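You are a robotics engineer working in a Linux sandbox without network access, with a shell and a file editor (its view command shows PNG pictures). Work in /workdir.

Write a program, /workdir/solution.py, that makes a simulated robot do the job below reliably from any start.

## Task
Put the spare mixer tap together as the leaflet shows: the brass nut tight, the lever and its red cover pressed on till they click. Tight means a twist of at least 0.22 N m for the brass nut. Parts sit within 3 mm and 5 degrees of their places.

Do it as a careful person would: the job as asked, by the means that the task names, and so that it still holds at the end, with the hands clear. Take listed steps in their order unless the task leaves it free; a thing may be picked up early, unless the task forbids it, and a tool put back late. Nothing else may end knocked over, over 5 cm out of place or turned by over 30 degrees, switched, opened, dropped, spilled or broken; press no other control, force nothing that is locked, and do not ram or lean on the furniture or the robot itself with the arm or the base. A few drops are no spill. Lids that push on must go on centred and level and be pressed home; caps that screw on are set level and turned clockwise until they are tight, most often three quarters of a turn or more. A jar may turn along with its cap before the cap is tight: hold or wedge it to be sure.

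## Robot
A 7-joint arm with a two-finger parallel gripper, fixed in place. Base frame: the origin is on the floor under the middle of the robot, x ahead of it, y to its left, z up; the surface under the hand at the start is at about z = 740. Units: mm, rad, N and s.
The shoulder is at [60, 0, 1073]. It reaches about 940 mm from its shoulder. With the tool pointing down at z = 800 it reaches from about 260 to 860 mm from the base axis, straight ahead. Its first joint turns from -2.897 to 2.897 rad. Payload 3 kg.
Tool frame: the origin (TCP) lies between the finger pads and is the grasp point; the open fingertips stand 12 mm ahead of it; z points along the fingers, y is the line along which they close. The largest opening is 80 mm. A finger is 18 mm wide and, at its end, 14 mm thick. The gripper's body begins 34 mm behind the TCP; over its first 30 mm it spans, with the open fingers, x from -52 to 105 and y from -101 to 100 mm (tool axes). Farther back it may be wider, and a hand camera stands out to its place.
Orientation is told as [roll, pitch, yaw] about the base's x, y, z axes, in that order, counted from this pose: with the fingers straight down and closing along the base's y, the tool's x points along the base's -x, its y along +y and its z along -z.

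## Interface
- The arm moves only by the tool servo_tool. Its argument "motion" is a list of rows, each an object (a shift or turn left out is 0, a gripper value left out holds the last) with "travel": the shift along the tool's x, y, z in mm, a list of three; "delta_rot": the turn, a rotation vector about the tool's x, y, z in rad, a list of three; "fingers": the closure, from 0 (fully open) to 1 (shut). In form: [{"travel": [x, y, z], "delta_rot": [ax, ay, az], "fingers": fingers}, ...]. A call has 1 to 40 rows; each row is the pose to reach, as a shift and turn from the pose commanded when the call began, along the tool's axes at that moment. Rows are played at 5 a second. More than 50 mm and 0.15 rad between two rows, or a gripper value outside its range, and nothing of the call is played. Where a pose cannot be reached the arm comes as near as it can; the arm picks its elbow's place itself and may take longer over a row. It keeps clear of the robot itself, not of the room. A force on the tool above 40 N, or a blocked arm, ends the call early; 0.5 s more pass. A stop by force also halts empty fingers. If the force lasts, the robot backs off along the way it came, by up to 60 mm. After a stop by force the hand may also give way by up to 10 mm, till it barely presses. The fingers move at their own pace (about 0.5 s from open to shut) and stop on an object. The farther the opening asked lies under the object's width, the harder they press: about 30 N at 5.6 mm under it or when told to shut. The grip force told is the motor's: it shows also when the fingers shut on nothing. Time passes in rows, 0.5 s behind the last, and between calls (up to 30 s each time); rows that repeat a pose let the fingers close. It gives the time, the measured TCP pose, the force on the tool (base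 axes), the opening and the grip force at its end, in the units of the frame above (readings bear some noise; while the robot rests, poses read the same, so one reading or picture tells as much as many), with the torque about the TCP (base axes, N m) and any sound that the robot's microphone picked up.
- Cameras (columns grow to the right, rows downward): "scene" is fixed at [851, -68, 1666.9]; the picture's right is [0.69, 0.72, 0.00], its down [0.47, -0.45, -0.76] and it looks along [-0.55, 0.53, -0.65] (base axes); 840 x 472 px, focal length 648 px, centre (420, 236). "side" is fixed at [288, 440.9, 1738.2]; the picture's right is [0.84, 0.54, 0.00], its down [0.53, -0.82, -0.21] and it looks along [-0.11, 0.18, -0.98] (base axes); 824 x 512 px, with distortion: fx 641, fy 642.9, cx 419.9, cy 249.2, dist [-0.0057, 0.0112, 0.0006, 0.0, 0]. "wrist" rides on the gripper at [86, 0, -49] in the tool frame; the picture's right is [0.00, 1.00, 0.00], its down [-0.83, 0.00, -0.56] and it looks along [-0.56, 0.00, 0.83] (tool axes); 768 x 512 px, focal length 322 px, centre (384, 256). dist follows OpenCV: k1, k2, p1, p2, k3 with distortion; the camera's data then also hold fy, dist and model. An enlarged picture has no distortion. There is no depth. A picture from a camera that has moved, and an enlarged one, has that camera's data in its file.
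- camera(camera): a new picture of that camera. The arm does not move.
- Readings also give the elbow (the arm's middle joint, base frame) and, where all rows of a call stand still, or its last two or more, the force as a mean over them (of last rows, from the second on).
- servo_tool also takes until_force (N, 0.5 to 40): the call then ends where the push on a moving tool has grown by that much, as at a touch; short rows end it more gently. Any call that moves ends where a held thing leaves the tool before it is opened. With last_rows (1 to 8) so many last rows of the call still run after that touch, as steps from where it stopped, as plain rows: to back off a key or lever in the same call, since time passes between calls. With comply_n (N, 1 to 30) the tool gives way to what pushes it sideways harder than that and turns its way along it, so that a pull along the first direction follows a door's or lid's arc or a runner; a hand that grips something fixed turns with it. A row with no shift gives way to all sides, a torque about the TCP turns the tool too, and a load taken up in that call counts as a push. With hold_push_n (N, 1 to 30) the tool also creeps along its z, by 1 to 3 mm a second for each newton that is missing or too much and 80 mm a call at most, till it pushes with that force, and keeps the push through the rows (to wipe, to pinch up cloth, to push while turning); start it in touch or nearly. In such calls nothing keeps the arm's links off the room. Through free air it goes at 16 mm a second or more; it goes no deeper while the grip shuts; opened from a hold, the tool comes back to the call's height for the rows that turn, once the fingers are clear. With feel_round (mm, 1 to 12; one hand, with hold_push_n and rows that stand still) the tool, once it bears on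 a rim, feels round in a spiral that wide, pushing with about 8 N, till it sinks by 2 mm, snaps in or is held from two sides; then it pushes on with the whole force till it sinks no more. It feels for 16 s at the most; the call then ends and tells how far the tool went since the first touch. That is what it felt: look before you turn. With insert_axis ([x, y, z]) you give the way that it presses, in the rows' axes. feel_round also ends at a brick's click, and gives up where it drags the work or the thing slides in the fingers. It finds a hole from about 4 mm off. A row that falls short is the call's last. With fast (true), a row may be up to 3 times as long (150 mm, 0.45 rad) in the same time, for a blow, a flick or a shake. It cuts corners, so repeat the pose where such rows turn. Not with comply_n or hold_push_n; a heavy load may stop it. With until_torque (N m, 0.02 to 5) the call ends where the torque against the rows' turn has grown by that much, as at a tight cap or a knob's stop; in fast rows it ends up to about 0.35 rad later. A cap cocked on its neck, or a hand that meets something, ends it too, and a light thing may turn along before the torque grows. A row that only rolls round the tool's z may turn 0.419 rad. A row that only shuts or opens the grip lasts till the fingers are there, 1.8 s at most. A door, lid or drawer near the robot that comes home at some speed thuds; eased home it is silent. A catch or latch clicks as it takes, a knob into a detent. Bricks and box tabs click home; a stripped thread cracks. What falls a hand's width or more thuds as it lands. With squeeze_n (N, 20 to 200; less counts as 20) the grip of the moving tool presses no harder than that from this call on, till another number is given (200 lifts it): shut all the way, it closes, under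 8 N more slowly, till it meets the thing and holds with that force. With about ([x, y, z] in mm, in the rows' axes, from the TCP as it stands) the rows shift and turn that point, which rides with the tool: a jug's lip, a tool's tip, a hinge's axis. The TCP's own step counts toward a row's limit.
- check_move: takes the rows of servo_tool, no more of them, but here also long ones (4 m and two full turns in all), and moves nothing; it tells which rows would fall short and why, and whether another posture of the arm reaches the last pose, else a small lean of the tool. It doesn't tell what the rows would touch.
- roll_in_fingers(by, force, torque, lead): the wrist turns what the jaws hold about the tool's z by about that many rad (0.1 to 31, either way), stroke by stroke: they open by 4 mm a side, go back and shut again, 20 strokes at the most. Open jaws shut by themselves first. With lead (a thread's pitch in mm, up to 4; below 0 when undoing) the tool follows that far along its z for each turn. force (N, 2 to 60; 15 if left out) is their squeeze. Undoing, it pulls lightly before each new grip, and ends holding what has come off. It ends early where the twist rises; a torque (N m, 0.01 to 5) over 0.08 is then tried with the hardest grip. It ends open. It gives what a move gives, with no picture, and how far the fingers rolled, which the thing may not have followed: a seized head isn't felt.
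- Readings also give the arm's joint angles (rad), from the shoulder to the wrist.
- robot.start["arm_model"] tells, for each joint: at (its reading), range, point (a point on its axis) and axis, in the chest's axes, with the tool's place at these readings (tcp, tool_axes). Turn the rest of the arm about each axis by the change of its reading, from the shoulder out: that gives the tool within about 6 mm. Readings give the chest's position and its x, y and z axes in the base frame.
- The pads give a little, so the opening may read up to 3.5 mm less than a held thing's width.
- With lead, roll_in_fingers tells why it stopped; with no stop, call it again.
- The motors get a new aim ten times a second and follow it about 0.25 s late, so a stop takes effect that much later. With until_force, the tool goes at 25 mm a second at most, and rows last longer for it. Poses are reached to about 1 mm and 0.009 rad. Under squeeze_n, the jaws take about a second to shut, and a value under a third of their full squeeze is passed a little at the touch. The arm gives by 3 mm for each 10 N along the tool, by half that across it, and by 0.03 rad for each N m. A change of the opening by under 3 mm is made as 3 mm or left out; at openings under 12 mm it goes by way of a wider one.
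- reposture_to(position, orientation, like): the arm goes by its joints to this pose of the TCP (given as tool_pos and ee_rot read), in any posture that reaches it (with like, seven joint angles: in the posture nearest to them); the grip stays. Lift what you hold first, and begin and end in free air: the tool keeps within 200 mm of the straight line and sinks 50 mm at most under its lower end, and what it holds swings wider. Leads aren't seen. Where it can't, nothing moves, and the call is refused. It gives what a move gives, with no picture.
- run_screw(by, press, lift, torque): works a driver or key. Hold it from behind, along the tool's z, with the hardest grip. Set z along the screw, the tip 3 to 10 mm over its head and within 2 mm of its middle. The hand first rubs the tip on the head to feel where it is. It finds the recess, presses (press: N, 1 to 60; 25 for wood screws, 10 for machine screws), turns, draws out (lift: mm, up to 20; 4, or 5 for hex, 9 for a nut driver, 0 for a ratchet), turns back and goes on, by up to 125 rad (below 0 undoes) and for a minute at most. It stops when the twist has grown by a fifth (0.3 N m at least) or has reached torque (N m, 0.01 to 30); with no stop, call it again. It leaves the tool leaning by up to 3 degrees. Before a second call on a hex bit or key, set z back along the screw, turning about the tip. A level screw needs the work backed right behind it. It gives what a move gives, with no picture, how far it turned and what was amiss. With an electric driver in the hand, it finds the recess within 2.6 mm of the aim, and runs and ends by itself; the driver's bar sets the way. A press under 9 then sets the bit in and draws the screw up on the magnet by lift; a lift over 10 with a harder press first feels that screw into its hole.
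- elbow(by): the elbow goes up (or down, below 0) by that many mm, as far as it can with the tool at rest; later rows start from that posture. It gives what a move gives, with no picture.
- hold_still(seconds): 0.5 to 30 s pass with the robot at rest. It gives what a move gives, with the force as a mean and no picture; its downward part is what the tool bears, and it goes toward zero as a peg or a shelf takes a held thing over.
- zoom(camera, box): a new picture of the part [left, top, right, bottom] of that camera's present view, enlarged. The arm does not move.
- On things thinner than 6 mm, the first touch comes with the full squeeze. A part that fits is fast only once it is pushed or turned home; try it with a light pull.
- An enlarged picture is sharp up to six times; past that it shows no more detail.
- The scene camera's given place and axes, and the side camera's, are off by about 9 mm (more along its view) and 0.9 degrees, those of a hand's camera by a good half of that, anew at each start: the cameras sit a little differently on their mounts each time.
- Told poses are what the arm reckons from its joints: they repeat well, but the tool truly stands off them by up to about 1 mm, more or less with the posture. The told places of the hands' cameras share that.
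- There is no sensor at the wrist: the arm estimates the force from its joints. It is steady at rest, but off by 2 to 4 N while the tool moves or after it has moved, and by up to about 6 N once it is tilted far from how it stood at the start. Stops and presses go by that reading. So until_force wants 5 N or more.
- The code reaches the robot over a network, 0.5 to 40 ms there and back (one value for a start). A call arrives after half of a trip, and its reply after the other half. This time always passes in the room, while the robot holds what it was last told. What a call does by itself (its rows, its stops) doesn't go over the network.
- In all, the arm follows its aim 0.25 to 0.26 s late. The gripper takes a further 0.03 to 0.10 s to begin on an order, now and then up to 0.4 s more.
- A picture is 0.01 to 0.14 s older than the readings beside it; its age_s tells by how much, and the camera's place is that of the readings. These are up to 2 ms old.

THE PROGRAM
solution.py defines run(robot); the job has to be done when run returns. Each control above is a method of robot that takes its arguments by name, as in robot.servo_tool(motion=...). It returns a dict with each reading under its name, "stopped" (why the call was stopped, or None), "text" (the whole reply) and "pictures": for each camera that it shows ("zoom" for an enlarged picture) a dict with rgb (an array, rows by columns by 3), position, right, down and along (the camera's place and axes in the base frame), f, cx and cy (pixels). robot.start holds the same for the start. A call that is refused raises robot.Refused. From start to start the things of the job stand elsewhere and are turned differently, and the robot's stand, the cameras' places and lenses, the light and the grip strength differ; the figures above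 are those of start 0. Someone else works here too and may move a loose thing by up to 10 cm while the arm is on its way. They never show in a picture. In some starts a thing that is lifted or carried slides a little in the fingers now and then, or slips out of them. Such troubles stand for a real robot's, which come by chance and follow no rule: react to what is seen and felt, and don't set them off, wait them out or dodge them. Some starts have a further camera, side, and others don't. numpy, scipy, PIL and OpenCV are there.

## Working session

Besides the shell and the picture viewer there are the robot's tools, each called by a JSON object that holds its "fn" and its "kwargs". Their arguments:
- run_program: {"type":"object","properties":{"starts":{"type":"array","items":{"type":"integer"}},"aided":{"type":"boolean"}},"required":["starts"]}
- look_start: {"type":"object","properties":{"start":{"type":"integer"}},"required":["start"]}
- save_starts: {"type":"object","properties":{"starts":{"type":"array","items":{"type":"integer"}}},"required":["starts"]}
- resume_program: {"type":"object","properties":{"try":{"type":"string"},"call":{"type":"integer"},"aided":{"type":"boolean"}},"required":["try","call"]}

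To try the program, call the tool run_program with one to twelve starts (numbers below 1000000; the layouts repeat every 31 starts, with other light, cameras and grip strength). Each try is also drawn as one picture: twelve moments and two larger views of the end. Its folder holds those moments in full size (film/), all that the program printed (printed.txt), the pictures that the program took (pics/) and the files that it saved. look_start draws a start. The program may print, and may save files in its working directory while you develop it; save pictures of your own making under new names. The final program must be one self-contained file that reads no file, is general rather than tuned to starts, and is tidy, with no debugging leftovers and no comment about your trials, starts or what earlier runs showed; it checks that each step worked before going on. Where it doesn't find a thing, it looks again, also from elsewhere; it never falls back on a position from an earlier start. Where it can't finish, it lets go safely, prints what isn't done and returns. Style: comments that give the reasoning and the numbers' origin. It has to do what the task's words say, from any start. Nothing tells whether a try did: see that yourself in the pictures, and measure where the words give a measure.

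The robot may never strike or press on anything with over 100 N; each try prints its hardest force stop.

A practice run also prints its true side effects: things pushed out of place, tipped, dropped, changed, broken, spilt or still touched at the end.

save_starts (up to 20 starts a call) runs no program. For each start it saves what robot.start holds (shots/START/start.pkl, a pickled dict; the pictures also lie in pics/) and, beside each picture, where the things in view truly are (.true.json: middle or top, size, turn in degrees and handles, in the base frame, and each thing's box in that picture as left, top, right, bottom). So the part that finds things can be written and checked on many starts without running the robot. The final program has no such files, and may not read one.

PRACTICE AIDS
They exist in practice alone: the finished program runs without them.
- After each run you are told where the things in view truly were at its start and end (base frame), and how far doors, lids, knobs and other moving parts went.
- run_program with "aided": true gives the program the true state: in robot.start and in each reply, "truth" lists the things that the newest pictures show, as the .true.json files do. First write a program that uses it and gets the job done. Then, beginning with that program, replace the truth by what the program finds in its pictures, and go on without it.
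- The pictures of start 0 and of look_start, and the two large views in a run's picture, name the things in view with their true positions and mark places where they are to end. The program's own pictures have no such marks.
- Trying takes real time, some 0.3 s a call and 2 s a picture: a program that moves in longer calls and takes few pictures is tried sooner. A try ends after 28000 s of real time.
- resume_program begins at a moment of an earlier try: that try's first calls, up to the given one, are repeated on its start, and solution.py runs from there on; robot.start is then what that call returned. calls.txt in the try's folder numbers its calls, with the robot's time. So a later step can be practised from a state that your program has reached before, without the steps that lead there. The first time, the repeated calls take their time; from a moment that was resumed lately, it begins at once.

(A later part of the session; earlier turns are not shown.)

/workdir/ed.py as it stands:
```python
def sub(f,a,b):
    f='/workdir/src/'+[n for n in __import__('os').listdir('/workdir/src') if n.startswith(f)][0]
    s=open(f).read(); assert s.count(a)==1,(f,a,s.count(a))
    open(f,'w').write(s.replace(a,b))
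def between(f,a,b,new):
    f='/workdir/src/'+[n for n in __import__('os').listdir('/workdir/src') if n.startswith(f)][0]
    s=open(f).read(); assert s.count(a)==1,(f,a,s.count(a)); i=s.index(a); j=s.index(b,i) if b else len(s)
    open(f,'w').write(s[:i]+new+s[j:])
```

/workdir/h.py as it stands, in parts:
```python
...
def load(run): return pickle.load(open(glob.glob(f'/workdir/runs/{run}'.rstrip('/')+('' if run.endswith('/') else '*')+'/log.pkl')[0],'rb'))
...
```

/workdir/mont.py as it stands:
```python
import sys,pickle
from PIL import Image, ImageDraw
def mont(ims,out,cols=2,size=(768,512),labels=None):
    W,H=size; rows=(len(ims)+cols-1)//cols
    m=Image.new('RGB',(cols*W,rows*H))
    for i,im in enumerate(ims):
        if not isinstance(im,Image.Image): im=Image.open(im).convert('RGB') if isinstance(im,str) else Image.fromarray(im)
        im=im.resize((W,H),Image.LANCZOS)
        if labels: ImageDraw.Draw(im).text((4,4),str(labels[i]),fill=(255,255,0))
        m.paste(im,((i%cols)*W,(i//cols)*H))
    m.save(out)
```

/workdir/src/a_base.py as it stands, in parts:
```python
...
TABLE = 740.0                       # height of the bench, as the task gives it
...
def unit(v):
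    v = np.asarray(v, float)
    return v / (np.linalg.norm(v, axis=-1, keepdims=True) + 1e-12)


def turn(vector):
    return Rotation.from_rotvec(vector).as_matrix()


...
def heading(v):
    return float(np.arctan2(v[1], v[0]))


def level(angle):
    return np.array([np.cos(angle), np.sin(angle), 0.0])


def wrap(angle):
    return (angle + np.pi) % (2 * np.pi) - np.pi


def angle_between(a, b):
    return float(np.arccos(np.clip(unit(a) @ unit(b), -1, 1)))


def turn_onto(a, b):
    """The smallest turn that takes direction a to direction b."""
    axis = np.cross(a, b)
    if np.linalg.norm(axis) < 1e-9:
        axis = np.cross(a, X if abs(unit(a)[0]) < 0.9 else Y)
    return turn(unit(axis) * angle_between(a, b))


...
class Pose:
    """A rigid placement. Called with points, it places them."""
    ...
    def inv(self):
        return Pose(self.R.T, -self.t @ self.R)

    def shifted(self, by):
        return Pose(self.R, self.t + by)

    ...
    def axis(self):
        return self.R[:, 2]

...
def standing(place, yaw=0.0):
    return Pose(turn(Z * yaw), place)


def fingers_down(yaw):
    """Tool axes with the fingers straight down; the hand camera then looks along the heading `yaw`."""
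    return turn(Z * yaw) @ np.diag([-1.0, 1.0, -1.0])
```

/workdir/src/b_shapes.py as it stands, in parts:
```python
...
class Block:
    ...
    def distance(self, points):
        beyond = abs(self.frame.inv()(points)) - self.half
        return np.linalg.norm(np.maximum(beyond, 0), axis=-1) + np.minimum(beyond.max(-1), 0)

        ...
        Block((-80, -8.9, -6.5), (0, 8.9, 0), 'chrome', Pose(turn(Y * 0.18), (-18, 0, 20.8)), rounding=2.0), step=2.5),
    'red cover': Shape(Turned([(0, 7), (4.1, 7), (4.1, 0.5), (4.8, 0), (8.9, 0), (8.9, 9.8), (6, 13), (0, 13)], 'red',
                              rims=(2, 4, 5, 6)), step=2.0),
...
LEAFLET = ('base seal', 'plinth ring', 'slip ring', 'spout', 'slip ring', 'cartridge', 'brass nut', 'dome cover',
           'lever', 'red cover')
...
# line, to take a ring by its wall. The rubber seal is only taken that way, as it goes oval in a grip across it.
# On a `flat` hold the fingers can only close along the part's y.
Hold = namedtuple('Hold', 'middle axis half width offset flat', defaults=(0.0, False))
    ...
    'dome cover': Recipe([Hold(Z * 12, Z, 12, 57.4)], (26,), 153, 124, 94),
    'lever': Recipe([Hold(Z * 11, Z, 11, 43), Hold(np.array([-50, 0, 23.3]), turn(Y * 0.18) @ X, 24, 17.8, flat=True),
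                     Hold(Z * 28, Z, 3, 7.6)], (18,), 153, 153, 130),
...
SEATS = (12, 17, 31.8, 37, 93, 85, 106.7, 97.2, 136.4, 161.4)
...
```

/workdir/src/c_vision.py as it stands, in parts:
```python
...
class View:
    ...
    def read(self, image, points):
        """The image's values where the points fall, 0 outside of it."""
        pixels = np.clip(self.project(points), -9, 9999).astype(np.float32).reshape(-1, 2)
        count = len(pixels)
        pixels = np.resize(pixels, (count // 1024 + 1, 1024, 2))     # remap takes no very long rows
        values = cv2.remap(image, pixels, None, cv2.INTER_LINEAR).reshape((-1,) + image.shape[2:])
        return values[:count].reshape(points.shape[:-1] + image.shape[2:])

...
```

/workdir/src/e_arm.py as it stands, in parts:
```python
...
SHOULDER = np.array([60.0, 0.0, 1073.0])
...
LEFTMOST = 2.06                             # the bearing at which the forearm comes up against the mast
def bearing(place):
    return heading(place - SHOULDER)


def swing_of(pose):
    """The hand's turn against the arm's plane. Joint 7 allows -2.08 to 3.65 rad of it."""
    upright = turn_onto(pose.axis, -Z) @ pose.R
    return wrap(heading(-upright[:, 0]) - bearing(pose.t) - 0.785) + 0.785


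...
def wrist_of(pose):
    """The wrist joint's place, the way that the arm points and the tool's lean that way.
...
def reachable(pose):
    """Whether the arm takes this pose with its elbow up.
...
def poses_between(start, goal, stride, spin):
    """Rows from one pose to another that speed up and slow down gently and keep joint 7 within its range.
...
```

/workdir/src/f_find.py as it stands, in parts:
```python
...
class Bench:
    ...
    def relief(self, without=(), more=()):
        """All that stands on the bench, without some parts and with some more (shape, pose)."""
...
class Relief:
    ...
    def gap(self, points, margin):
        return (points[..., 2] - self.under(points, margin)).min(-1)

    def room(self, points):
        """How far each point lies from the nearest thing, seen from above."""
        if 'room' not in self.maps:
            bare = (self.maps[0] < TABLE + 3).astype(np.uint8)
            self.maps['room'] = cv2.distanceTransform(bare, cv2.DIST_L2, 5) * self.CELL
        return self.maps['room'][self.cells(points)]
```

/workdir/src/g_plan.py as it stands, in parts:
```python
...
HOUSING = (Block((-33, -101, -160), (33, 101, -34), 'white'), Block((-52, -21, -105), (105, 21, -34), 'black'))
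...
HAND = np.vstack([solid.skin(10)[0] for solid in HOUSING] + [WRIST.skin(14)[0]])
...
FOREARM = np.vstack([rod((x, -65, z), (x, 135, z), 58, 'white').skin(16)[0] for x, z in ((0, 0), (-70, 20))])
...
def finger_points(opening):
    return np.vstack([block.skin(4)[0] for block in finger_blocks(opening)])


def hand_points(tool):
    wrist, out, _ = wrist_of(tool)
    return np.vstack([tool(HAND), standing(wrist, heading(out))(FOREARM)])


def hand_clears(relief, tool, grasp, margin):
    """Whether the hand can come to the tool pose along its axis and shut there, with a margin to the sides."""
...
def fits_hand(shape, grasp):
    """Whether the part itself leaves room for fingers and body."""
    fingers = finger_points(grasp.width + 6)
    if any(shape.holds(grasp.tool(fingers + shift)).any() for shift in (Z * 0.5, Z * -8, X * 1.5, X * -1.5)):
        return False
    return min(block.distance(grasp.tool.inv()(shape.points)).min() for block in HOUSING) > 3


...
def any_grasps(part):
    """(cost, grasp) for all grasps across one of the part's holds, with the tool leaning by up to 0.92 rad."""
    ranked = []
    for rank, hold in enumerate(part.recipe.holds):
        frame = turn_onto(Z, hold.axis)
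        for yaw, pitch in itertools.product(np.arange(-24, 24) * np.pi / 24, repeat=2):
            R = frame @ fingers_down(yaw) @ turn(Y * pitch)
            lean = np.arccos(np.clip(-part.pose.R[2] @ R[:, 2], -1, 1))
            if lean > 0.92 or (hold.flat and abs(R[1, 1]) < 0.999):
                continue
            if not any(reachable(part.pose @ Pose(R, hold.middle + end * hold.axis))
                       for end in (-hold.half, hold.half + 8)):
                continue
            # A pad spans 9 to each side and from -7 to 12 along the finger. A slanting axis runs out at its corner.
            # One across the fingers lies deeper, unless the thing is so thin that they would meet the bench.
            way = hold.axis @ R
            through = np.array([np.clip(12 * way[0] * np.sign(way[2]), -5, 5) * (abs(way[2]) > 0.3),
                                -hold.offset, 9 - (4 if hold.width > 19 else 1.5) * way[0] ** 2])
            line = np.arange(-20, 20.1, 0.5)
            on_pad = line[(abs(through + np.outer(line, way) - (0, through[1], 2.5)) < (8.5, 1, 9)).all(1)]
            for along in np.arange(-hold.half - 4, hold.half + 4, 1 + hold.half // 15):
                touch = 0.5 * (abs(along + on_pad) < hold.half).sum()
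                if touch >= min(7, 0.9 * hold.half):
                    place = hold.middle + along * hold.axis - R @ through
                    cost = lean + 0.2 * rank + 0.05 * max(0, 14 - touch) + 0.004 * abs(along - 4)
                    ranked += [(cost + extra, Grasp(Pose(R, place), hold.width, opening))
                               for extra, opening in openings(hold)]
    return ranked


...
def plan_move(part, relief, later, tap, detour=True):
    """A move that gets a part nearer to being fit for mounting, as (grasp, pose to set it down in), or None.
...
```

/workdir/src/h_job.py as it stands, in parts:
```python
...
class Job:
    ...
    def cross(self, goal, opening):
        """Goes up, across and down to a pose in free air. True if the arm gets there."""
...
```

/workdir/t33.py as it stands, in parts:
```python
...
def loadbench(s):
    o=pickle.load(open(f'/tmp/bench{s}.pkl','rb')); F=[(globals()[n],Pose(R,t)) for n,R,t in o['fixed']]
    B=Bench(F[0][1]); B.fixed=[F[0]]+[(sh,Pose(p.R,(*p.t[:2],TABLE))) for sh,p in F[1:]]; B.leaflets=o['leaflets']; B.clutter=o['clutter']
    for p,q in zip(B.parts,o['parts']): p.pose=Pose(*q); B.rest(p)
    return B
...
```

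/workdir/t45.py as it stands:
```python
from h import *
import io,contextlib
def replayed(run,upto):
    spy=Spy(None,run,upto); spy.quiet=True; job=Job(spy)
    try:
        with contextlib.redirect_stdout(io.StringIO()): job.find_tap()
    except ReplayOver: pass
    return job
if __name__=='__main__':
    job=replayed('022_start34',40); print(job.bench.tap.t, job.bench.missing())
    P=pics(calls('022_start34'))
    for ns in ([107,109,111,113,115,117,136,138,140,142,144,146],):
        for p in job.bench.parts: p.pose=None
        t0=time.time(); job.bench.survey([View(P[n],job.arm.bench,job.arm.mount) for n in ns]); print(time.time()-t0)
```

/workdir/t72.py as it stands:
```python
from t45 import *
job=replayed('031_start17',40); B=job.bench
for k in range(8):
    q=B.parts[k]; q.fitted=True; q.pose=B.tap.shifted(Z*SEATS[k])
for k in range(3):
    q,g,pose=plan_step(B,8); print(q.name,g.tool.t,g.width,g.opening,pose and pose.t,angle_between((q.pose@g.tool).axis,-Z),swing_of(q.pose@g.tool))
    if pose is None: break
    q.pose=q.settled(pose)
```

```bash
cd /workdir && export OMP_NUM_THREADS=1 && cat > t71.py <<'E'
from t45 import *
job=replayed('031_start17',40); B=job.bench
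p=B.parts[8]
rel0=B.relief([p])
for k in range(8):
    q=B.parts[k]; q.fitted=True; q.pose=B.tap.shifted(Z*SEATS[k])
rel=B.relief([p])
R=any_grasps(p); print(len(R))
n=0
for cost,g in sorted(R,key=lambda r:r[0]):
    t=p.pose@g.tool
    if g.opening-g.width>10 and reachable(t):
        w,o,l=wrist_of(t); n+=1
        hd=min(block.distance(g.tool.inv()(p.shape.points)).min() for block in HOUSING)
        if hd>-4 : print(round(cost,2),g.width,g.tool.t,'lean',round(l,2),round(angle_between(t.axis,-Z),2),'sw',round(swing_of(t),2),'hd',round(hd,1),fits_hand(p.shape,g),'gaps',rel.gap(t(finger_points(g.opening)),2).round(),rel.gap(t(HAND),3).round(),rel.gap(standing(w,heading(o))(FOREARM),3).round(),rel0.gap(standing(w,heading(o))(FOREARM),3).round(),np.linalg.norm(w-SHOULDER).round())
E
python t71.py | cut -c1-150 | head -60
```

```text
1842
0.66 43 [-0.3   0.53 22.01] lean 0.65 0.65 sw -0.02 hd -4.0 False gaps 7.0 -15.0 -57.0 -19.0 708.0
0.66 43 [-0.3   0.53 22.01] lean 0.65 0.65 sw 3.12 hd -4.0 False gaps 7.0 17.0 -57.0 -19.0 708.0
0.71 43 [-0.37  0.48 23.01] lean 0.65 0.65 sw 0.11 hd -2.5 False gaps 8.0 -14.0 -39.0 -17.0 708.0
0.71 43 [-0.37  0.48 23.01] lean 0.65 0.65 sw 3.25 hd -2.5 False gaps 8.0 18.0 -39.0 -17.0 708.0
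0.71 43 [-0.3   0.53 23.01] lean 0.65 0.65 sw -0.02 hd -3.4 False gaps 8.0 -14.0 -56.0 -18.0 707.0
0.71 43 [-0.3   0.53 23.01] lean 0.65 0.65 sw 3.12 hd -3.4 False gaps 8.0 18.0 -56.0 -18.0 707.0
0.75 43 [-0.37  0.48 24.01] lean 0.65 0.65 sw 0.11 hd -1.9 False gaps 9.0 -13.0 -38.0 -16.0 708.0
0.75 43 [-0.37  0.48 24.01] lean 0.65 0.65 sw 3.25 hd -1.9 False gaps 9.0 19.0 -38.0 -16.0 708.0
0.75 43 [-0.3   0.53 24.01] lean 0.65 0.65 sw -0.02 hd -2.8 False gaps 9.0 -13.0 -55.0 -17.0 707.0
0.75 43 [-0.3   0.53 24.01] lean 0.65 0.65 sw 3.12 hd -2.8 False gaps 9.0 19.0 -55.0 -17.0 707.0
0.8 43 [-0.37  1.37 20.49] lean 0.76 0.79 sw -0.29 hd 0.9 False gaps 6.0 -30.0 -83.0 -53.0 708.0
0.8 43 [-0.37  1.37 20.49] lean 0.76 0.79 sw 2.86 hd 0.9 False gaps 6.0 8.0 -83.0 -53.0 708.0
0.8 43 [-0.37  1.37 19.49] lean 0.76 0.79 sw -0.29 hd 0.2 False gaps 5.0 -31.0 -84.0 -54.0 708.0
0.8 43 [-0.37  1.37 19.49] lean 0.76 0.79 sw 2.86 hd 0.2 False gaps 5.0 7.0 -84.0 -54.0 708.0
0.81 43 [-0.37  0.48 25.01] lean 0.65 0.65 sw 0.11 hd -1.3 False gaps 10.0 -12.0 -37.0 -15.0 707.0
0.81 43 [-0.37  0.48 25.01] lean 0.65 0.65 sw 3.25 hd -1.3 False gaps 10.0 20.0 -37.0 -15.0 707.0
0.81 43 [-0.3   0.53 25.01] lean 0.65 0.65 sw -0.02 hd -2.2 False gaps 10.0 -12.0 -54.0 -16.0 707.0
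0.81 43 [-0.3   0.53 25.01] lean 0.65 0.65 sw 3.12 hd -2.2 False gaps 10.0 20.0 -54.0 -16.0 707.0
0.81 43 [-0.23  0.56 25.01] lean 0.65 0.65 sw -0.15 hd -1.2 False gaps 10.0 -12.0 -53.0 -16.0 708.0
0.81 43 [-0.23  0.56 25.01] lean 0.65 0.65 sw 2.99 hd -1.2 False gaps 10.0 20.0 -53.0 -16.0 708.0
0.82 43 [-0.37  1.37 21.49] lean 0.76 0.79 sw -0.29 hd 1.6 False gaps 7.0 -29.0 -82.0 -52.0 707.0
0.82 43 [-0.37  1.37 21.49] lean 0.76 0.79 sw 2.86 hd 1.6 False gaps 7.0 9.0 -82.0 -52.0 707.0
0.86 43 [-0.37  0.48 26.01] lean 0.65 0.65 sw 0.11 hd -0.6 False gaps 11.0 -11.0 -36.0 -14.0 707.0
0.86 43 [-0.37  0.48 26.01] lean 0.65 0.65 sw 3.25 hd -0.6 False gaps 11.0 21.0 -36.0 -14.0 707.0
0.86 43 [-0.3   0.53 26.01] lean 0.65 0.65 sw -0.02 hd -1.5 False gaps 11.0 -11.0 -53.0 -15.0 707.0
0.86 43 [-0.3   0.53 26.01] lean 0.65 0.65 sw 3.12 hd -1.5 False gaps 11.0 21.0 -53.0 -15.0 707.0
0.86 43 [-0.23  0.56 26.01] lean 0.65 0.65 sw -0.15 hd -0.4 False gaps 11.0 -11.0 -52.0 -15.0 708.0
0.86 43 [-0.23  0.56 26.01] lean 0.65 0.65 sw 2.99 hd -0.4 False gaps 11.0 21.0 -52.0 -15.0 708.0
0.86 43 [-0.37  1.37 22.49] lean 0.76 0.79 sw -0.29 hd 2.3 False gaps 8.0 -28.0 -81.0 -51.0 707.0
0.86 43 [-0.37  1.37 22.49] lean 0.76 0.79 sw 2.86 hd 2.3 False gaps 8.0 10.0 -81.0 -51.0 707.0
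0.91 43 [-0.37  1.37 23.49] lean 0.76 0.79 sw -0.29 hd 3.0 False gaps 9.0 -27.0 -80.0 -50.0 707.0
0.91 43 [-0.37  1.37 23.49] lean 0.76 0.79 sw 2.86 hd 3.0 False gaps 9.0 11.0 -80.0 -50.0 707.0
0.92 43 [-0.37  0.48 27.01] lean 0.65 0.65 sw 0.11 hd 0.2 False gaps 12.0 -10.0 -35.0 -13.0 707.0
0.92 43 [-0.37  0.48 27.01] lean 0.65 0.65 sw 3.25 hd 0.2 False gaps 12.0 22.0 -35.0 -13.0 707.0
0.92 43 [-0.3   0.53 27.01] lean 0.65 0.65 sw -0.02 hd -0.8 False gaps 12.0 -10.0 -52.0 -14.0 706.0
0.92 43 [-0.3   0.53 27.01] lean 0.65 0.65 sw 3.12 hd -0.8 False gaps 12.0 22.0 -52.0 -14.0 706.0
0.92 43 [-0.23  0.56 27.01] lean 0.65 0.65 sw -0.15 hd 0.4 False gaps 12.0 -10.0 -51.0 -14.0 707.0
0.92 43 [-0.23  0.56 27.01] lean 0.65 0.65 sw 2.99 hd 0.4 False gaps 12.0 22.0 -51.0 -14.0 707.0
0.96 43 [-0.37  1.37 24.49] lean 0.76 0.79 sw -0.29 hd 3.7 False gaps 10.0 -26.0 -79.0 -49.0 706.0
0.96 43 [-0.37  1.37 24.49] lean 0.76 0.79 sw 2.86 hd 3.7 False gaps 10.0 12.0 -79.0 -49.0 706.0
0.97 43 [-0.37  0.48 28.01] lean 0.65 0.65 sw 0.11 hd 1.1 False gaps 13.0 -9.0 -34.0 -12.0 706.0
0.97 43 [-0.37  0.48 28.01] lean 0.65 0.65 sw 3.25 hd 1.1 False gaps 13.0 23.0 -34.0 -12.0 706.0
0.97 43 [-0.3   0.53 28.01] lean 0.65 0.65 sw -0.02 hd -0.0 False gaps 13.0 -9.0 -51.0 -13.0 706.0
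0.97 43 [-0.3   0.53 28.01] lean 0.65 0.65 sw 3.12 hd -0.0 False gaps 13.0 23.0 -51.0 -13.0 706.0
0.97 43 [-0.23  0.56 28.01] lean 0.65 0.65 sw -0.15 hd 1.2 False gaps 13.0 -9.0 -50.0 -13.0 707.0
0.97 43 [-0.23  0.56 28.01] lean 0.65 0.65 sw 2.99 hd 1.2 False gaps 13.0 23.0 -50.0 -13.0 707.0
1.02 43 [-1.    1.   25.49] lean 0.76 0.79 sw 0.24 hd -3.3 False gaps 11.0 -25.0 -79.0 -41.0 705.0
1.02 43 [-0.54  1.31 25.49] lean 0.78 0.79 sw -0.15 hd -3.8 False gaps 11.0 -25.0 -79.0 -51.0 703.0
1.02 43 [-0.54  1.31 25.49] lean 0.78 0.79 sw 2.99 hd -3.8 False gaps 11.0 13.0 -79.0 -51.0 703.0
1.02 43 [-0.37  1.37 25.49] lean 0.76 0.79 sw -0.29 hd 4.4 False gaps 11.0 -25.0 -78.0 -48.0 706.0
1.02 43 [-0.37  1.37 25.49] lean 0.76 0.79 sw 2.86 hd 4.4 False gaps 11.0 13.0 -78.0 -48.0 706.0
1.02 43 [-0.37  0.48 29.01] lean 0.65 0.65 sw 0.11 hd 2.1 False gaps 14.0 -8.0 -33.0 -11.0 706.0
1.02 43 [-0.37  0.48 29.01] lean 0.65 0.65 sw 3.25 hd 2.1 False gaps 14.0 24.0 -33.0 -11.0 706.0
1.02 43 [-0.3   0.53 29.01] lean 0.65 0.65 sw -0.02 hd 0.8 False gaps 14.0 -8.0 -50.0 -12.0 706.0
1.02 43 [-0.3   0.53 29.01] lean 0.65 0.65 sw 3.12 hd 0.8 False gaps 14.0 24.0 -50.0 -12.0 706.0
1.02 43 [-0.23  0.56 29.01] lean 0.65 0.65 sw -0.15 hd 2.0 False gaps 14.0 -8.0 -49.0 -12.0 707.0
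1.02 43 [-0.23  0.56 29.01] lean 0.65 0.65 sw 2.99 hd 2.0 False gaps 14.0 24.0 -49.0 -12.0 707.0
1.07 43 [-0.54  2.03 22.91] lean 0.89 0.92 sw -0.29 hd 1.6 False gaps 8.0 -40.0 -106.0 -88.0 708.0
1.07 43 [-0.54  2.03 22.91] lean 0.89 0.92 sw 2.86 hd 1.6 False gaps 8.0 2.0 -106.0 -88.0 708.0Traceback (most recent call last):
  File "/workdir/t71.py", line 15, in <module>
    if hd>-4 : print(round(cost,2),g.width,g.tool.t,'lean',round(l,2),round(angle_between(t.axis,-Z),2),'sw',round(swing_of(t),2),'hd',round(hd,1),fits_hand(p.shape,g),'gaps',rel.gap(t(finger_points(g.opening)),2).round(),rel.gap(t(HAND),3).round(),rel.gap(standing(w,heading(o))(FOREARM),3).round(),rel0.gap(standing(w,heading(o))(FOREARM),3).round(),np.linalg.norm(w-SHOULDER).round())
               ~~~~~^^^^^^^^^^^^^^^^^^^^^^^^^^^^^^^^^^^^^^^^^^^^^^^^^^^^^^^^^^^^^^^^^^^^^^^^^^^^^^^^^^^^^^^^^^^^^^^^^^^^^^^^^^^^^^^^^^^^^^^^^^^^^^^^^^^^^^^^^^^^^^^^^^^^^^^^^^^^^^^^^^^^^^^^^^^^^^^^^^^^^^^^^^^^^^^^^^^^^^^^^^^^^^^^^^^^^^^^^^^^^^^^^^^^^^^^^^^^^^^^^^^^^^^^^^^^^^^^^^^^^^^^^^^^^^^^^^^^^^^^^^^^^^^^^^^^^^^^^^^^^^^^^^^^^^^^^^^^^^^^^^^^^^^^^^^^^^^^^^^^^^^^^^^^^^^^^^^^^^^^^^^^^^^
BrokenPipeError: [Errno 32] Broken pipe
```

```bash
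cd /workdir && export OMP_NUM_THREADS=1 && python - <<'E'
import sys; sys.path.insert(0,'/workdir')
from ed import *
sub('b',"# On a `flat` hold the fingers can only close along the part's y.","# On a `flat` hold the fingers close within 0.45 rad of the part's y, which keeps them inside the friction cone.")
sub('b',"Hold(np.array([-50, 0, 23.3]), turn(Y * 0.18) @ X, 24, 17.8, flat=True)","Hold(np.array([-60, 0, 25.1]), turn(Y * 0.18) @ X, 35, 17.8, flat=True)")
sub('g',"abs(R[1, 1]) < 0.999","abs(R[1, 1]) < 0.9")
E
python t72.py;  (python t73.py 1 0 3 4 > /tmp/a.txt 2>&1 &  python t73.py 2 7 9 12 > /tmp/b.txt 2>&1; wait); cat /tmp/a.txt /tmp/b.txt | sort -k2,2 | grep -v ": ok" | grep lever
```

```text
lever [-63.6    1.35  30.88] 17.8 33.8 [ 536.89 -457.06  740.  ] 0.32860681096178734 1.16202361376846
lever [ 0.  0. 18.] 43 59 None 2.8285528463622635e-06 0.9744953989805504
0 lever r872 rs849 at[130. 176.] yaw-0.3: [ w18 lean0.08] ok 1s
0 lever r921 rs886 at[333. 110.] yaw2.4: FAIL 0s
12 lever r884 rs854 at[287. 132.] yaw0.3: [ w18 lean0.08] ok 1s
12 lever r914 rs884 at[305. 156.] yaw1.5: [ w8 lean0.79] ok 1s
12 lever r942 rs910 at[343. 164.] yaw0.3: [ w18 lean0.25] ok 1s
3 lever r870 rs820 at[333. 118.] yaw2.7: [ w43 lean0.26] ok 1s
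3 lever r878 rs828 at[329. 131.] yaw-1.5: [ w43 lean0.39] ok 1s
3 lever r890 rs837 at[280. 172.] yaw0.7: [ w18 lean0.08] ok 1s
4 lever r834 rs775 at[-58. 163.] yaw-1.6: [ w18 lean0.26] ok 4s
4 lever r882 rs826 at[321. 162.] yaw-1.4: [ w43 lean0.39] ok 1s
7 lever r889 rs836 at[302. 177.] yaw0.6: [ w18 lean0.08] ok 1s
9 lever r838 rs802 at[289.  36.] yaw-2.1: [ w43 lean0.13] ok 1s
9 lever r840 rs805 at[275.  48.] yaw-0.6: [ w43 lean0.13] ok 1s
9 lever r902 rs871 at[260. 135.] yaw2.9: [ w43 lean0.65] ok 1s
```

```bash
cd /workdir && ls runs/031_start17; ls shots | tr '\n' ' '; python - <<'E'
import json,glob,numpy as np
rows=[]
for s in range(16):
    seen={}
    for f in glob.glob(f'shots/{s}/**/*.true.json',recursive=True):
        d=json.load(open(f)); d=d if isinstance(d,list) else d.get('things',d)
        for t in d:
            seen[t['name']]=t
    out=[]
    for n in ('plinth ring','tap cartridge','dome cover','brass nut','spare tap lever','screw cover','swivel spout'):
        if n in seen:
            p=np.array(seen[n].get('middle') or seen[n].get('top')); out.append('%s %d/%d'%(n.split()[-1][:5] if 'cover' not in n else n[:4],np.hypot(*p[:2]),np.hypot(p[0]-60,p[1])))
    print(s,out)
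E
```

```text
calls.txt
film
film.png
log.pkl
pics
printed.txt
solution.py
0 1 10 11 12 13 14 15 2 3 4 5 6 7 8 9 Traceback (most recent call last):
  File "<stdin>", line 12, in <module>
IndexError: too many indices for array: array is 0-dimensional, but 1 were indexed
```

```bash
cd /workdir && python - <<'E'
import json,glob,numpy as np
rows=[]
for s in range(16):
    seen={}
    for f in glob.glob(f'shots/{s}/**/*.true.json',recursive=True):
        d=json.load(open(f)); d=d if isinstance(d,list) else d.get('things',d)
        for t in d:
            seen[t['name']]=t
    if s==0: print(seen['dome cover'])
    out=[]
    for n in ('plinth ring','tap cartridge','dome cover','brass nut','spare tap lever','screw cover','swivel spout'):
        if n in seen:
            p=np.array([v for k,v in seen[n].items() if k.startswith(('middle','top'))][0]); out.append('%s %d/%d'%(n.split()[-1][:5] if 'cover' not in n else n[:4],np.hypot(*p[:2]),np.hypot(p[0]-60,p[1])))
    print(s,out)
E
```

```text
{'name': 'dome cover', 'centre': [375.0, 662.0, 758.0], 'size': [58.0, 58.0, 36.0], 'yaw': -22.0, 'tilt': 0, 'foot_top_z': [740.0, 776.0], 'box': [503, 290, 535, 323]}Traceback (most recent call last):
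  File "<stdin>", line 13, in <module>
IndexError: list index out of range
```

```bash
cd /workdir && python - <<'E'
import json,glob,numpy as np
for s in range(16):
    seen={}
    for f in glob.glob(f'shots/{s}/**/*.true.json',recursive=True):
        d=json.load(open(f)); d=d if isinstance(d,list) else d.get('things',d)
        for t in d:
            seen[t['name']]=t
    out=[]
    for n in ('plinth ring','tap cartridge','dome cover','brass nut','spare tap lever','screw cover','swivel spout'):
        if n in seen:
            p=np.array(seen[n]['centre']); out.append('%s %d/%d'%(n.split()[-1][:5] if 'cover' not in n else n[:4],np.hypot(*p[:2]),np.hypot(p[0]-60,p[1])))
    print(s,' '.join(out))
E
```

```text
0 ring 719/684 cartr 832/799 dome 760/733 nut 526/505 lever 878/855 scre 686/658 spout 689/674
1 ring 516/504 cartr 728/694 dome 754/734 nut 740/729 lever 838/811 scre 816/801 spout 549/568
2 ring 811/801 cartr 647/618 dome 757/724 nut 581/568 lever 844/816 scre 805/783 spout 584/601
3 ring 749/696 cartr 434/377 dome 514/455 nut 650/596 lever 558/512 scre 573/518 spout 587/530
4 ring 838/778 cartr 804/746 dome 560/501 nut 783/723 lever 717/660 scre 512/456 spout 493/437
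5 ring 863/834 cartr 803/766 dome 738/703 nut 834/816 lever 751/732 scre 797/770 spout 526/503
6 ring 570/541 cartr 832/804 dome 495/458 nut 757/742 lever 731/697 scre 886/851 spout 560/531
7 ring 814/761 cartr 594/537 dome 792/744 nut 809/767 lever 668/618 scre 901/850 spout 630/610
8 ring 549/531 cartr 738/708 dome 655/622 nut 792/771 lever 598/573 scre 846/828 spout 699/712
9 ring 840/817 cartr 719/709 dome 807/790 nut 512/492 lever 781/748 scre 905/871 spout 626/634
10 ring 826/793 cartr 875/858 dome 827/802 nut 823/780 lever 595/572 scre 860/848 spout 625/630
11 ring 818/760 cartr 525/480 dome 737/685 nut 561/509 lever 806/752 scre 761/714 spout 668/644
12 ring 546/512 cartr 769/752 dome 768/731 nut 692/665 lever 539/522 scre 841/820 spout 566/585
13 ring 752/706 cartr 740/685 dome 527/483 nut 796/755 lever 832/779 scre 504/453 spout 898/880
14 ring 743/684 cartr 673/620 dome 751/691 nut 752/697 lever 936/878 scre 524/466 spout 737/681
15 ring 744/688 cartr 788/740 dome 625/566 nut 812/759 lever 866/808 scre 857/808 spout 541/494
```

```bash
cd /workdir && export OMP_NUM_THREADS=1 && cat > t74.py <<'E'
from h import *
def fk(model,q):
    T=Pose(); out=[]
    for j,a in zip(model['joints'],q):
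        p,ax=np.array(j['point'],float),unit(j['axis']); out.append((T(p),T.R@ax))
        R=turn(ax*(a-j['at'])); T=T@Pose(R,p-R@p)
    return out,T
def arm_of(pose):
    flange=pose.t-207*pose.axis; out=level(bearing(flange)); across=np.cross(Z,out)
    for _ in range(2):
        wrist=flange+88*unit(np.cross(across,pose.axis)); v=wrist-SHOULDER; span=np.linalg.norm(v)
        dip=np.arccos(min(1,(span**2+392.8**2-326.6**2)/(2*span*392.8)))-np.arcsin(v[2]/span)+0.21
        f=level(heading(v))*np.cos(dip)-Z*np.sin(dip)
        a=unit(np.cross(f,pose.axis)); across=a*np.sign(a@np.cross(Z,out))
    return wrist,f,across
rows=[]
for run in sorted(glob.glob('runs/02[3-9]*')+glob.glob('runs/031*')):
    try: C=pickle.load(open(run+'/log.pkl','rb'))
    except Exception: continue
    M=C[0][2]['arm_model']
    if not rows: print(type(M),str(M)[:900])
    M=M if 'joints' in M else list(M.values())[0]
    last=None
    for n,(name,k,r) in enumerate(C):
        if 'tool_pos' not in r or 'joint angles' not in r: continue
        T=Pose(Rotation.from_euler('xyz', r['ee_rot']).as_matrix() @ fingers_down(0),r['tool_pos'])
        if angle_between(T.axis,-Z)>.35 and T.t[2]<810 and (last is None or np.linalg.norm(T.t-last)>60):
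            last=T.t; J,_=fk(M,r['joint angles']); a=J[5][1]; c=np.array(r['chest position'])
            w,f,ac=arm_of(T); a=a*np.sign(a@ac); w0,o,l=wrist_of(T); p=J[5][0]+c
            rows.append((run[5:],n,l,T.axis@np.cross(Z,o),a[2],ac[2],np.linalg.norm(np.cross(w-p,a)),np.linalg.norm(np.cross(w0-p,a)),w[2]-TABLE,r['joint angles'][4],np.linalg.norm(w-SHOULDER)))
for r in sorted(rows,key=lambda r:r[4]): print(r[0],r[1],'lean %.2f side %.2f rise true %.2f model %.2f err new %.0f old %.0f h %.0f j5 %.2f span %.0f'%r[2:])
E
python t74.py > /tmp/a.txt; head -14 /tmp/a.txt | cut -c1-700; echo ...; tail -14 /tmp/a.txt; wc -l /tmp/a.txt
```

```text
<class 'dict'> {'at': [1.04458, -0.0829, 0.03072, 2.06752, 0.00262, 1.15698, 1.07408], 'range': [[-2.86234, 2.86234], [-1.72788, 1.72788], [-2.86234, 2.86234], [0.10472, 3.03687], [-2.86234, 2.86234], [-0.57596, 3.12414], [-3.64774, 2.07694]], 'point': [[60.0, 0.0, 0.0], [60.0, 0.0, 0.0], [46.8, -22.6, 314.9], [85.9, 49.7, 321.7], [269.1, 388.1, 242.8], [269.1, 388.1, 242.8], [311.0, 465.4, 135.8]], 'axis': [[0.0, 0.0, 1.0], [-0.8647, 0.5022, 0.0], [-0.0416, -0.0717, 0.9966], [-0.8797, 0.4755, -0.0025], [0.4363, 0.8049, -0.4022], [-0.8792, 0.4765, -0.0001], [0.0, -0.0002, -1.0]], 'slides': [False, False, False, False, False, False, False], 'tcp': [311.0, 465.4, 35.8], 'tool_axes': [[-1.0, 0.
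...
<class 'dict'> {'at': [1.04458, -0.0829, 0.03072, 2.06752, 0.00262, 1.15698, 1.07408], 'range': [[-2.86234, 2.86234], [-1.72788, 1.72788], [-2.86234, 2.86234], [0.10472, 3.03687], [-2.86234, 2.86234], [-0.57596, 3.12414], [-3.64774, 2.07694]], 'point': [[60.0, 0.0, 0.0], [60.0, 0.0, 0.0], [46.8, -22.6, 314.9], [85.9, 49.7, 321.7], [269.1, 388.1, 242.8], [269.1, 388.1, 242.8], [311.0, 465.4, 135.8]], 'axis': [[0.0, 0.0, 1.0], [-0.8647, 0.5022, 0.0], [-0.0416, -0.0717, 0.9966], [-0.8797, 0.4755, -0.0025], [0.4363, 0.8049, -0.4022], [-0.8792, 0.4765, -0.0001], [0.0, -0.0002, -1.0]], 'slides': [False, False, False, False, False, False, False], 'tcp': [311.0, 465.4, 35.8], 'tool_axes': [[-1.0, 0.0, 0.0], [0.0, 1.0, -0.0002], [0.0, -0.0002, -1.0]]}
1 /tmp/a.txtTraceback (most recent call last):
  File "/workdir/t74.py", line 28, in <module>
    last=T.t; J,_=fk(M,r['joint angles']); a=J[5][1]; c=np.array(r['chest position'])
                  ~~^^^^^^^^^^^^^^^^^^^^^
  File "/workdir/t74.py", line 4, in fk
    for j,a in zip(model['joints'],q):
                   ~~~~~^^^^^^^^^^
TypeError: list indices must be integers or slices, not str
```

```bash
cd /workdir && export OMP_NUM_THREADS=1 && python - <<'E'
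s=open('t74.py').read()
s=s.replace("""    for j,a in zip(model['joints'],q):
        p,ax=np.array(j['point'],float),unit(j['axis']); out.append((T(p),T.R@ax))
        R=turn(ax*(a-j['at']))""","""    for p,ax,at,a in zip(model['point'],model['axis'],model['at'],q):
        p,ax=np.array(p,float),unit(ax); out.append((T(p),T.R@ax))
        R=turn(ax*(a-at))""").replace("    if not rows: print(type(M),str(M)[:900])\n    M=M if 'joints' in M else list(M.values())[0]\n","")
open('t74.py','w').write(s)
E
python t74.py > /tmp/a.txt; head -16 /tmp/a.txt | cut -c1-700; echo ...; tail -16 /tmp/a.txt; wc -l /tmp/a.txt
```

```text
028_start130 110 lean 0.31 side -0.42 rise true -0.50 model -0.49 err new 14 old 24 h 250 j5 -0.75 span 562
029_start137 553 lean 0.09 side -0.48 rise true -0.49 model -0.46 err new 7 old 1 h 267 j5 -0.14 span 616
024_start99 614 lean -1.01 side -0.50 rise true -0.48 model -0.35 err new 1 old 4 h 230 j5 -0.27 span 647
028_start106 154 lean -1.01 side -0.52 rise true -0.47 model -0.38 err new 1 old 3 h 220 j5 -0.35 span 661
029_start137 134 lean -0.98 side -0.56 rise true -0.47 model -0.40 err new 1 old 2 h 221 j5 -0.43 span 653
027_start99 105 lean 0.46 side -0.26 rise true -0.44 model -0.40 err new 1 old 14 h 228 j5 -0.76 span 673
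024_start99 97 lean 0.45 side -0.26 rise true -0.43 model -0.39 err new 0 old 14 h 227 j5 -0.81 span 674
023_start6 99 lean 0.46 side -0.26 rise true -0.43 model -0.39 err new 0 old 14 h 226 j5 -0.81 span 676
029_start134 186 lean 0.44 side -0.29 rise true -0.42 model -0.39 err new 1 old 10 h 207 j5 -0.79 span 707
028_start130 103 lean 0.45 side -0.26 rise true -0.42 model -0.39 err new 1 old 12 h 227 j5 -0.67 span 676
027_start99 112 lean -0.13 side -0.49 rise true -0.42 model -0.39 err new 1 old 4 h 250 j5 -0.51 span 591
024_start99 312 lean -0.96 side -0.59 rise true -0.41 model -0.42 err new 0 old 1 h 226 j5 -0.64 span 645
024_start99 104 lean -0.14 side -0.49 rise true -0.41 model -0.39 err new 1 old 4 h 252 j5 -0.53 span 589
023_start6 107 lean -0.13 side -0.48 rise true -0.41 model -0.39 err new 1 old 5 h 250 j5 -0.53 span 587
024_start99 101 lean 0.47 side -0.25 rise true -0.41 model -0.37 err new 0 old 10 h 169 j5 -0.76 span 706
027_start99 109 lean 0.46 side -0.25 rise true -0.40 model -0.37 err new 0 old 9 h 170 j5 -0.71 span 707
...
024_start103 329 lean 0.39 side -0.11 rise true 0.37 model 0.07 err new 124 old 92 h 213 j5 -1.84 span 366
024_start99 527 lean -1.03 side 0.45 rise true 0.38 model 0.39 err new 0 old 1 h 227 j5 0.53 span 697
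023_start9 111 lean -0.60 side 0.52 rise true 0.38 model 0.40 err new 0 old 0 h 242 j5 0.62 span 665
023_start15 99 lean -0.07 side 0.38 rise true 0.38 model 0.32 err new 10 old 0 h 258 j5 -0.08 span 557
029_start139 116 lean -0.08 side 0.37 rise true 0.38 model 0.32 err new 16 old 1 h 258 j5 -0.29 span 557
029_start137 230 lean -0.78 side 0.44 rise true 0.39 model 0.31 err new 0 old 0 h 261 j5 0.28 span 634
024_start99 588 lean -1.02 side 0.46 rise true 0.40 model 0.39 err new 1 old 1 h 227 j5 0.48 span 694
027_start107 81 lean 0.42 side 0.31 rise true 0.40 model 0.44 err new 4 old 4 h 232 j5 0.25 span 678
023_start45 118 lean 0.42 side 0.32 rise true 0.40 model 0.44 err new 3 old 4 h 232 j5 0.25 span 679
024_start103 520 lean -0.99 side 0.56 rise true 0.42 model 0.45 err new 1 old 1 h 223 j5 0.70 span 685
023_start45 126 lean 0.42 side 0.32 rise true 0.48 model 0.41 err new 115 old 20 h 196 j5 0.55 span 525
023_start9 110 lean 0.02 side 0.51 rise true 0.49 model 0.48 err new 1 old 5 h 254 j5 0.50 span 652
027_start107 87 lean 0.42 side 0.32 rise true 0.49 model 0.41 err new 121 old 24 h 197 j5 0.64 span 525
028_start130 274 lean 0.54 side -0.07 rise true 0.50 model 0.02 err new 108 old 96 h 167 j5 -2.19 span 396
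024_start103 334 lean -1.04 side 0.39 rise true 0.54 model 0.24 err new 7 old 9 h 232 j5 -0.10 span 610
024_start102 106 lean 0.57 side -0.33 rise true 0.59 model 0.25 err new 94 old 33 h 155 j5 -0.56 span 502
159 /tmp/a.txt
```

```bash
cd /workdir && export OMP_NUM_THREADS=1 && cat > t75.py <<'E'
__name__='x'; exec(open('t33.py').read())
# upright parts far out, job simulated from the spout's step on
rng=np.random.default_rng(int(sys.argv[1]))
for s in map(int,sys.argv[2:]):
  for name in ('lever','lever','red cover','cartridge','brass nut','dome cover','plinth ring'):
    for rep in range(2):
        B=loadbench(s); step=LEAFLET.index(name); p=B.parts[step]
        for k in range(step+1,10): B.parts[k].pose=None
        rel=B.relief([p])
        for _ in range(6000):
            spot=B.tap(np.r_[rng.uniform(-100,350),rng.uniform(-100,175),0])*[1,1,0]+Z*TABLE
            R=turn(Z*rng.uniform(0,6.28)); pose=Pose(R,spot-R@p.shape.middle*[1,1,0])
            if rel.room(pose(p.shape.points)).min()>22 and 850<np.linalg.norm((spot-SHOULDER)[:2])<882: break
        else: continue
        p.pose=pose; out=f'{s} {name} rs{np.linalg.norm((spot-SHOULDER)[:2]):.0f} at{B.tap.inv()(spot)[:2].round()} yaw{wrap(pose.yaw-bearing(spot)):.1f}:'; t0=time.time()
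        for k in range(step):
            q=B.parts[k]; q.fitted=k<3; q.pose=B.tap.shifted(Z*SEATS[k]) if k<3 else None
        rel=B.relief([p]); m=plan_move(p,rel,rel,B.tap)
        if m: g=m[0]; out+=f' early w{g.width:.0f} lean{angle_between((p.pose@g.tool).axis,-Z):.2f}'
        else: out+=' EARLYFAIL'
        for k in range(step):
            q=B.parts[k]; q.fitted=True; q.pose=B.tap.shifted(Z*SEATS[k])
        rel=B.relief([p]); m=plan_move(p,rel,rel,B.tap)
        out+=' late ok' if m else ' LATEFAIL'
        print(out,flush=True)
E
mc(){ (python t75.py 1 0 3 4 1 5 8 10 > /tmp/a.txt 2>&1 &  python t75.py 2 7 9 12 13 14 15 6 > /tmp/b.txt 2>&1; wait); cat /tmp/a.txt /tmp/b.txt > /tmp/$1.txt; wc -l /tmp/$1.txt; grep -c EARLYFAIL /tmp/$1.txt; grep -c LATEFAIL /tmp/$1.txt; }
sed -i '/^import/!b' t75.py; ls /tmp/bench5.pkl 2>/dev/null || cp /tmp/bench2.pkl /tmp/bench5.pkl; mc old
python - <<'E'
import sys; sys.path.insert(0,'/workdir')
from ed import *
between('e',"def wrist_of(pose):","def poses_between(",'''def wrist_of(pose):
    """The wrist joint's place, the way that the arm points, the tool's lean that way and the forearm's dip.

    By the arm model the wrist lies 207 behind the TCP and 88 off the tool's axis. The two links are 326.6 and
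    392.8 long, and the forearm's end dips 0.21 rad more than the line from elbow to wrist.
    """
    flange = pose.t - 207 * pose.axis
    out = level(bearing(flange))
    lean = np.arctan2(pose.axis @ out, -pose.axis[2])
    wrist = flange - 88 * (np.cos(lean) * out + np.sin(lean) * Z)
    span = np.linalg.norm(wrist - SHOULDER)
    bend = np.arccos(min(1.0, (span ** 2 + 392.8 ** 2 - 326.6 ** 2) / (2 * span * 392.8)))
    return wrist, out, lean, bend - np.arcsin((wrist - SHOULDER)[2] / span) + 0.21


def reachable(pose):
    """Whether the arm takes this pose with its elbow up.

    It is straight at a span of 719. Joint 6 lets the tool point 0.58 rad above the forearm.
    """
    wrist, out, lean, dip = wrist_of(pose)
    span = np.linalg.norm(wrist - SHOULDER)
    if not 270 < span < 708 or abs(pose.axis @ np.cross(Z, out)) > span / 1100 or heading(out) > LEFTMOST:
        return False
    return dip + lean - np.pi / 2 < 0.45 and -1.8 < swing_of(pose) < 3.35


''')
between('g',"def hand_points(tool):","def hand_clears(",'''def hand_points(tool):
    """Points on hand and forearm. The wrist joint's axis stands square to both, so it tilts as the tool leans aside."""
    wrist, out, _, dip = wrist_of(tool)
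    left, across = np.cross(Z, out), np.cross(np.cos(dip) * out - np.sin(dip) * Z, tool.axis)
    tilt = turn_onto(left, across * np.sign(across @ left) + 0.05 * left)
    return np.vstack([tool(HAND), Pose(tilt @ turn(Z * heading(out)), wrist)(FOREARM)])


''')
E
mc new; grep FAIL /tmp/new.txt | sort -k2,2
```

```text
141 /tmp/old.txt
18
21
141 /tmp/new.txt
15
18
1 brass nut rs880 at[271. 170.] yaw-2.1: EARLYFAIL LATEFAIL
10 brass nut rs875 at[163. 120.] yaw-3.1: early w50 lean0.79 LATEFAIL
12 brass nut rs881 at[320. 144.] yaw-0.1: EARLYFAIL LATEFAIL
15 brass nut rs880 at[331. 149.] yaw2.6: EARLYFAIL LATEFAIL
9 brass nut rs873 at[230. 155.] yaw-2.8: EARLYFAIL LATEFAIL
0 lever rs877 at[260. 145.] yaw-1.2: EARLYFAIL LATEFAIL
10 plinth ring rs862 at[ 61. 148.] yaw-1.8: EARLYFAIL LATEFAIL
8 plinth ring rs880 at[329.  88.] yaw1.9: EARLYFAIL LATEFAIL
0 red cover rs853 at[220. 140.] yaw0.6: early w18 lean0.52 LATEFAIL
1 red cover rs855 at[199. 174.] yaw0.6: early w18 lean0.52 LATEFAIL
1 red cover rs880 at[310. 150.] yaw-1.6: EARLYFAIL LATEFAIL
10 red cover rs881 at[161. 128.] yaw-1.5: EARLYFAIL LATEFAIL
12 red cover rs874 at[263. 167.] yaw-3.1: EARLYFAIL LATEFAIL
12 red cover rs878 at[306. 149.] yaw-0.4: EARLYFAIL LATEFAIL
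5 red cover rs853 at[ 85. 161.] yaw1.1: EARLYFAIL LATEFAIL
5 red cover rs877 at[136. 171.] yaw1.7: EARLYFAIL LATEFAIL
6 red cover rs878 at[347.  92.] yaw2.0: EARLYFAIL LATEFAIL
8 red cover rs857 at[181. 134.] yaw0.1: EARLYFAIL LATEFAIL
```

```bash
cd /workdir && ls runs/030_start139/pics | head -30; cat exp/e40.py 2>/dev/null | head -40; ls exp; ls pics | tail -30
```

```text
000_scene.json
000_scene.png
000_side.json
000_side.png
000_wrist.json
000_wrist.png
004_zoom.json
004_zoom.png
007_zoom.json
007_zoom.png
012_zoom.json
012_zoom.png
016_zoom.json
016_zoom.png

def run(robot):
    spy = Spy(robot); spy.quiet = True; arm = Arm(spy); arm.leave_mast()
    sc = robot.start['pictures']['scene']; eye = np.array(sc['position'])
    place = eye + np.array(sc['along']) * 800; place[2] = 1000; print(place)
    yaw0 = heading(place - eye)
    for k in range(4):
        R = fingers_down(yaw0 + k * np.pi / 2); pose = Pose(R, place)
        if not reachable(pose): continue
        arm.go(pose); arm.raise_elbow(True)
        v = View(sc, np.zeros(3)); c = v.project(place + Z * 130)
        spy.zoom(camera='scene', box=[int(x) for x in (c[0] - 240, max(0, c[1] - 135), c[0] + 240, max(0, c[1] - 135) + 270)])
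    spy.save(); print('=' * 2500)
dev.py
e1.py
e10.py
e11.py
e12.py
e2.py
e3.py
e30.py
e31.py
e4.py
e40.py
e5.py
e6.py
e7.py
e8.py
e9.py
spy.py
stress.py
xlib.py
a.png
m1.png
m2.png
m60.png
m65.png
m67.png
m68.png
m71.png
pole.png
t43.png
```

View /workdir/pics/m65.png

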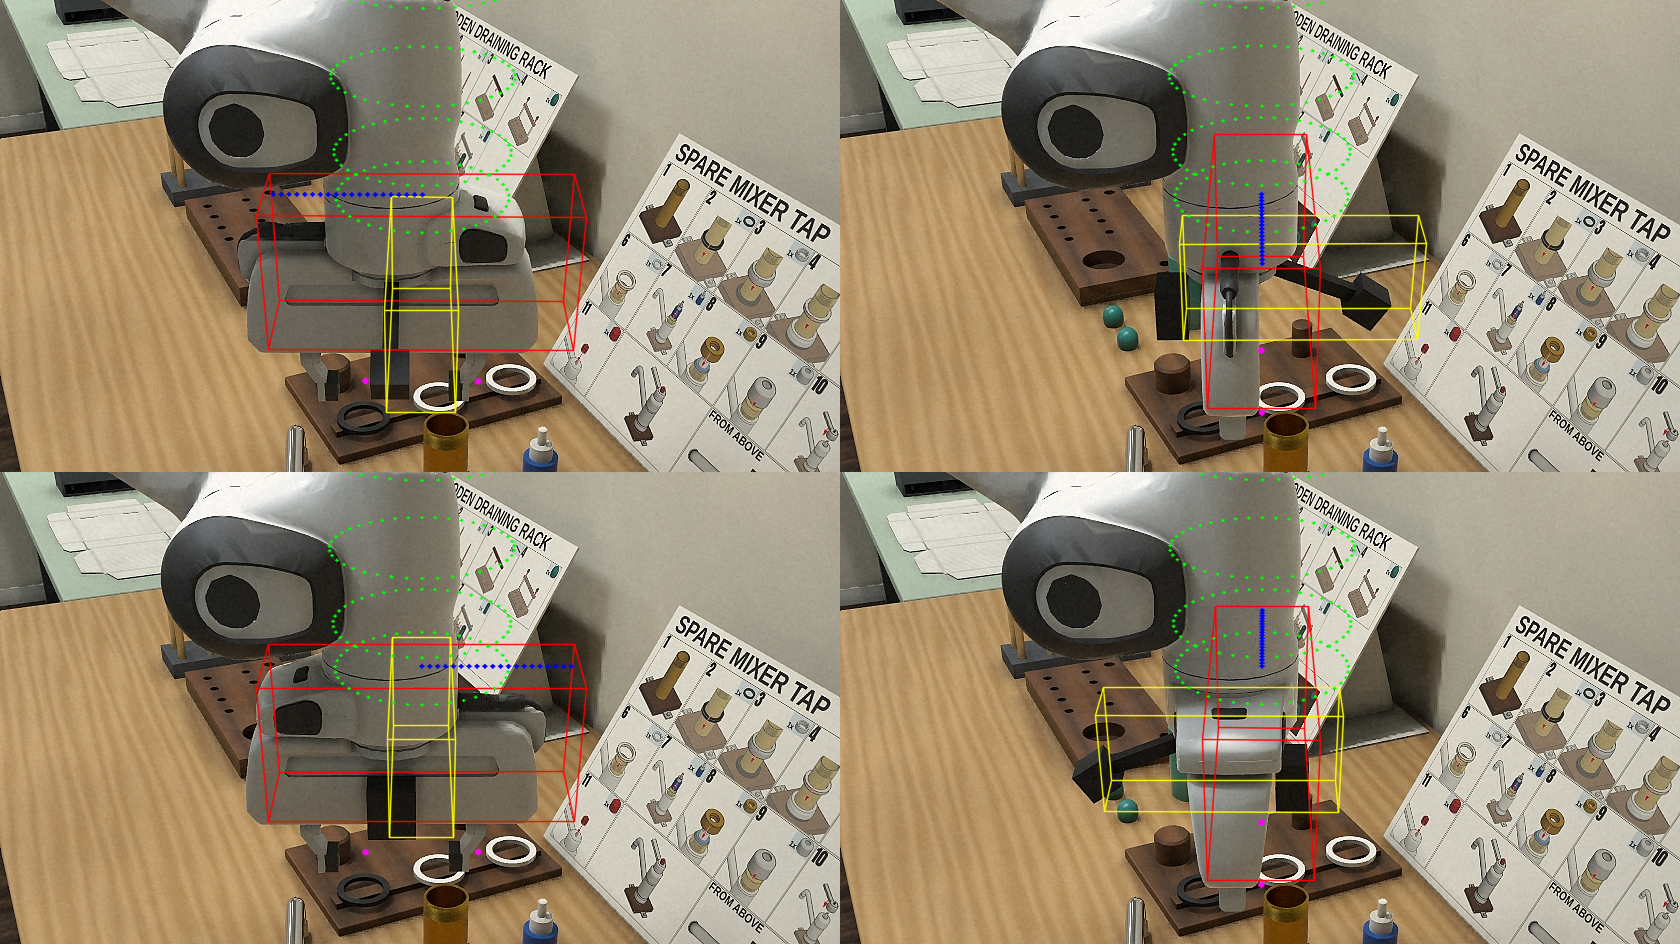

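```bash
cd /workdir && cat t65.py
```

```text
from h import *
P=pics(calls('030_start139')); ims=[]
def box(im,v,T,lo,hi,col):
    c=np.array(list(itertools.product(*zip(lo,hi))),float); uv=v.project(T(c))
    for a in range(8):
        for b in range(a):
            if (c[a]!=c[b]).sum()==1: cv2.line(im,tuple(int(x) for x in uv[a]),tuple(int(x) for x in uv[b]),col,1,cv2.LINE_AA)
for n,p in P.items():
    v=View(p,np.zeros(3)); im=p['rgb'].copy(); T=p['tool']
    box(im,v,T,(-33,-101,-130),(33,101,-34),(255,0,0)); box(im,v,T,(-52,-21,-105),(105,21,-34),(255,255,0))
    for z in (-130,-160,-207,-260): dots(im,v.project(T(ring(40)*55+Z*z)),(0,255,0),16)
    dots(im,v.project(T(np.outer(np.arange(0,100,5),Y)+Z*-130)),(0,0,255),30)
    dots(im,v.project(T([(0,40,12),(0,-40,12)])),(255,0,255),40)
    ims.append(im)
mont(ims,'pics/m65.png',2,(840,472))
```

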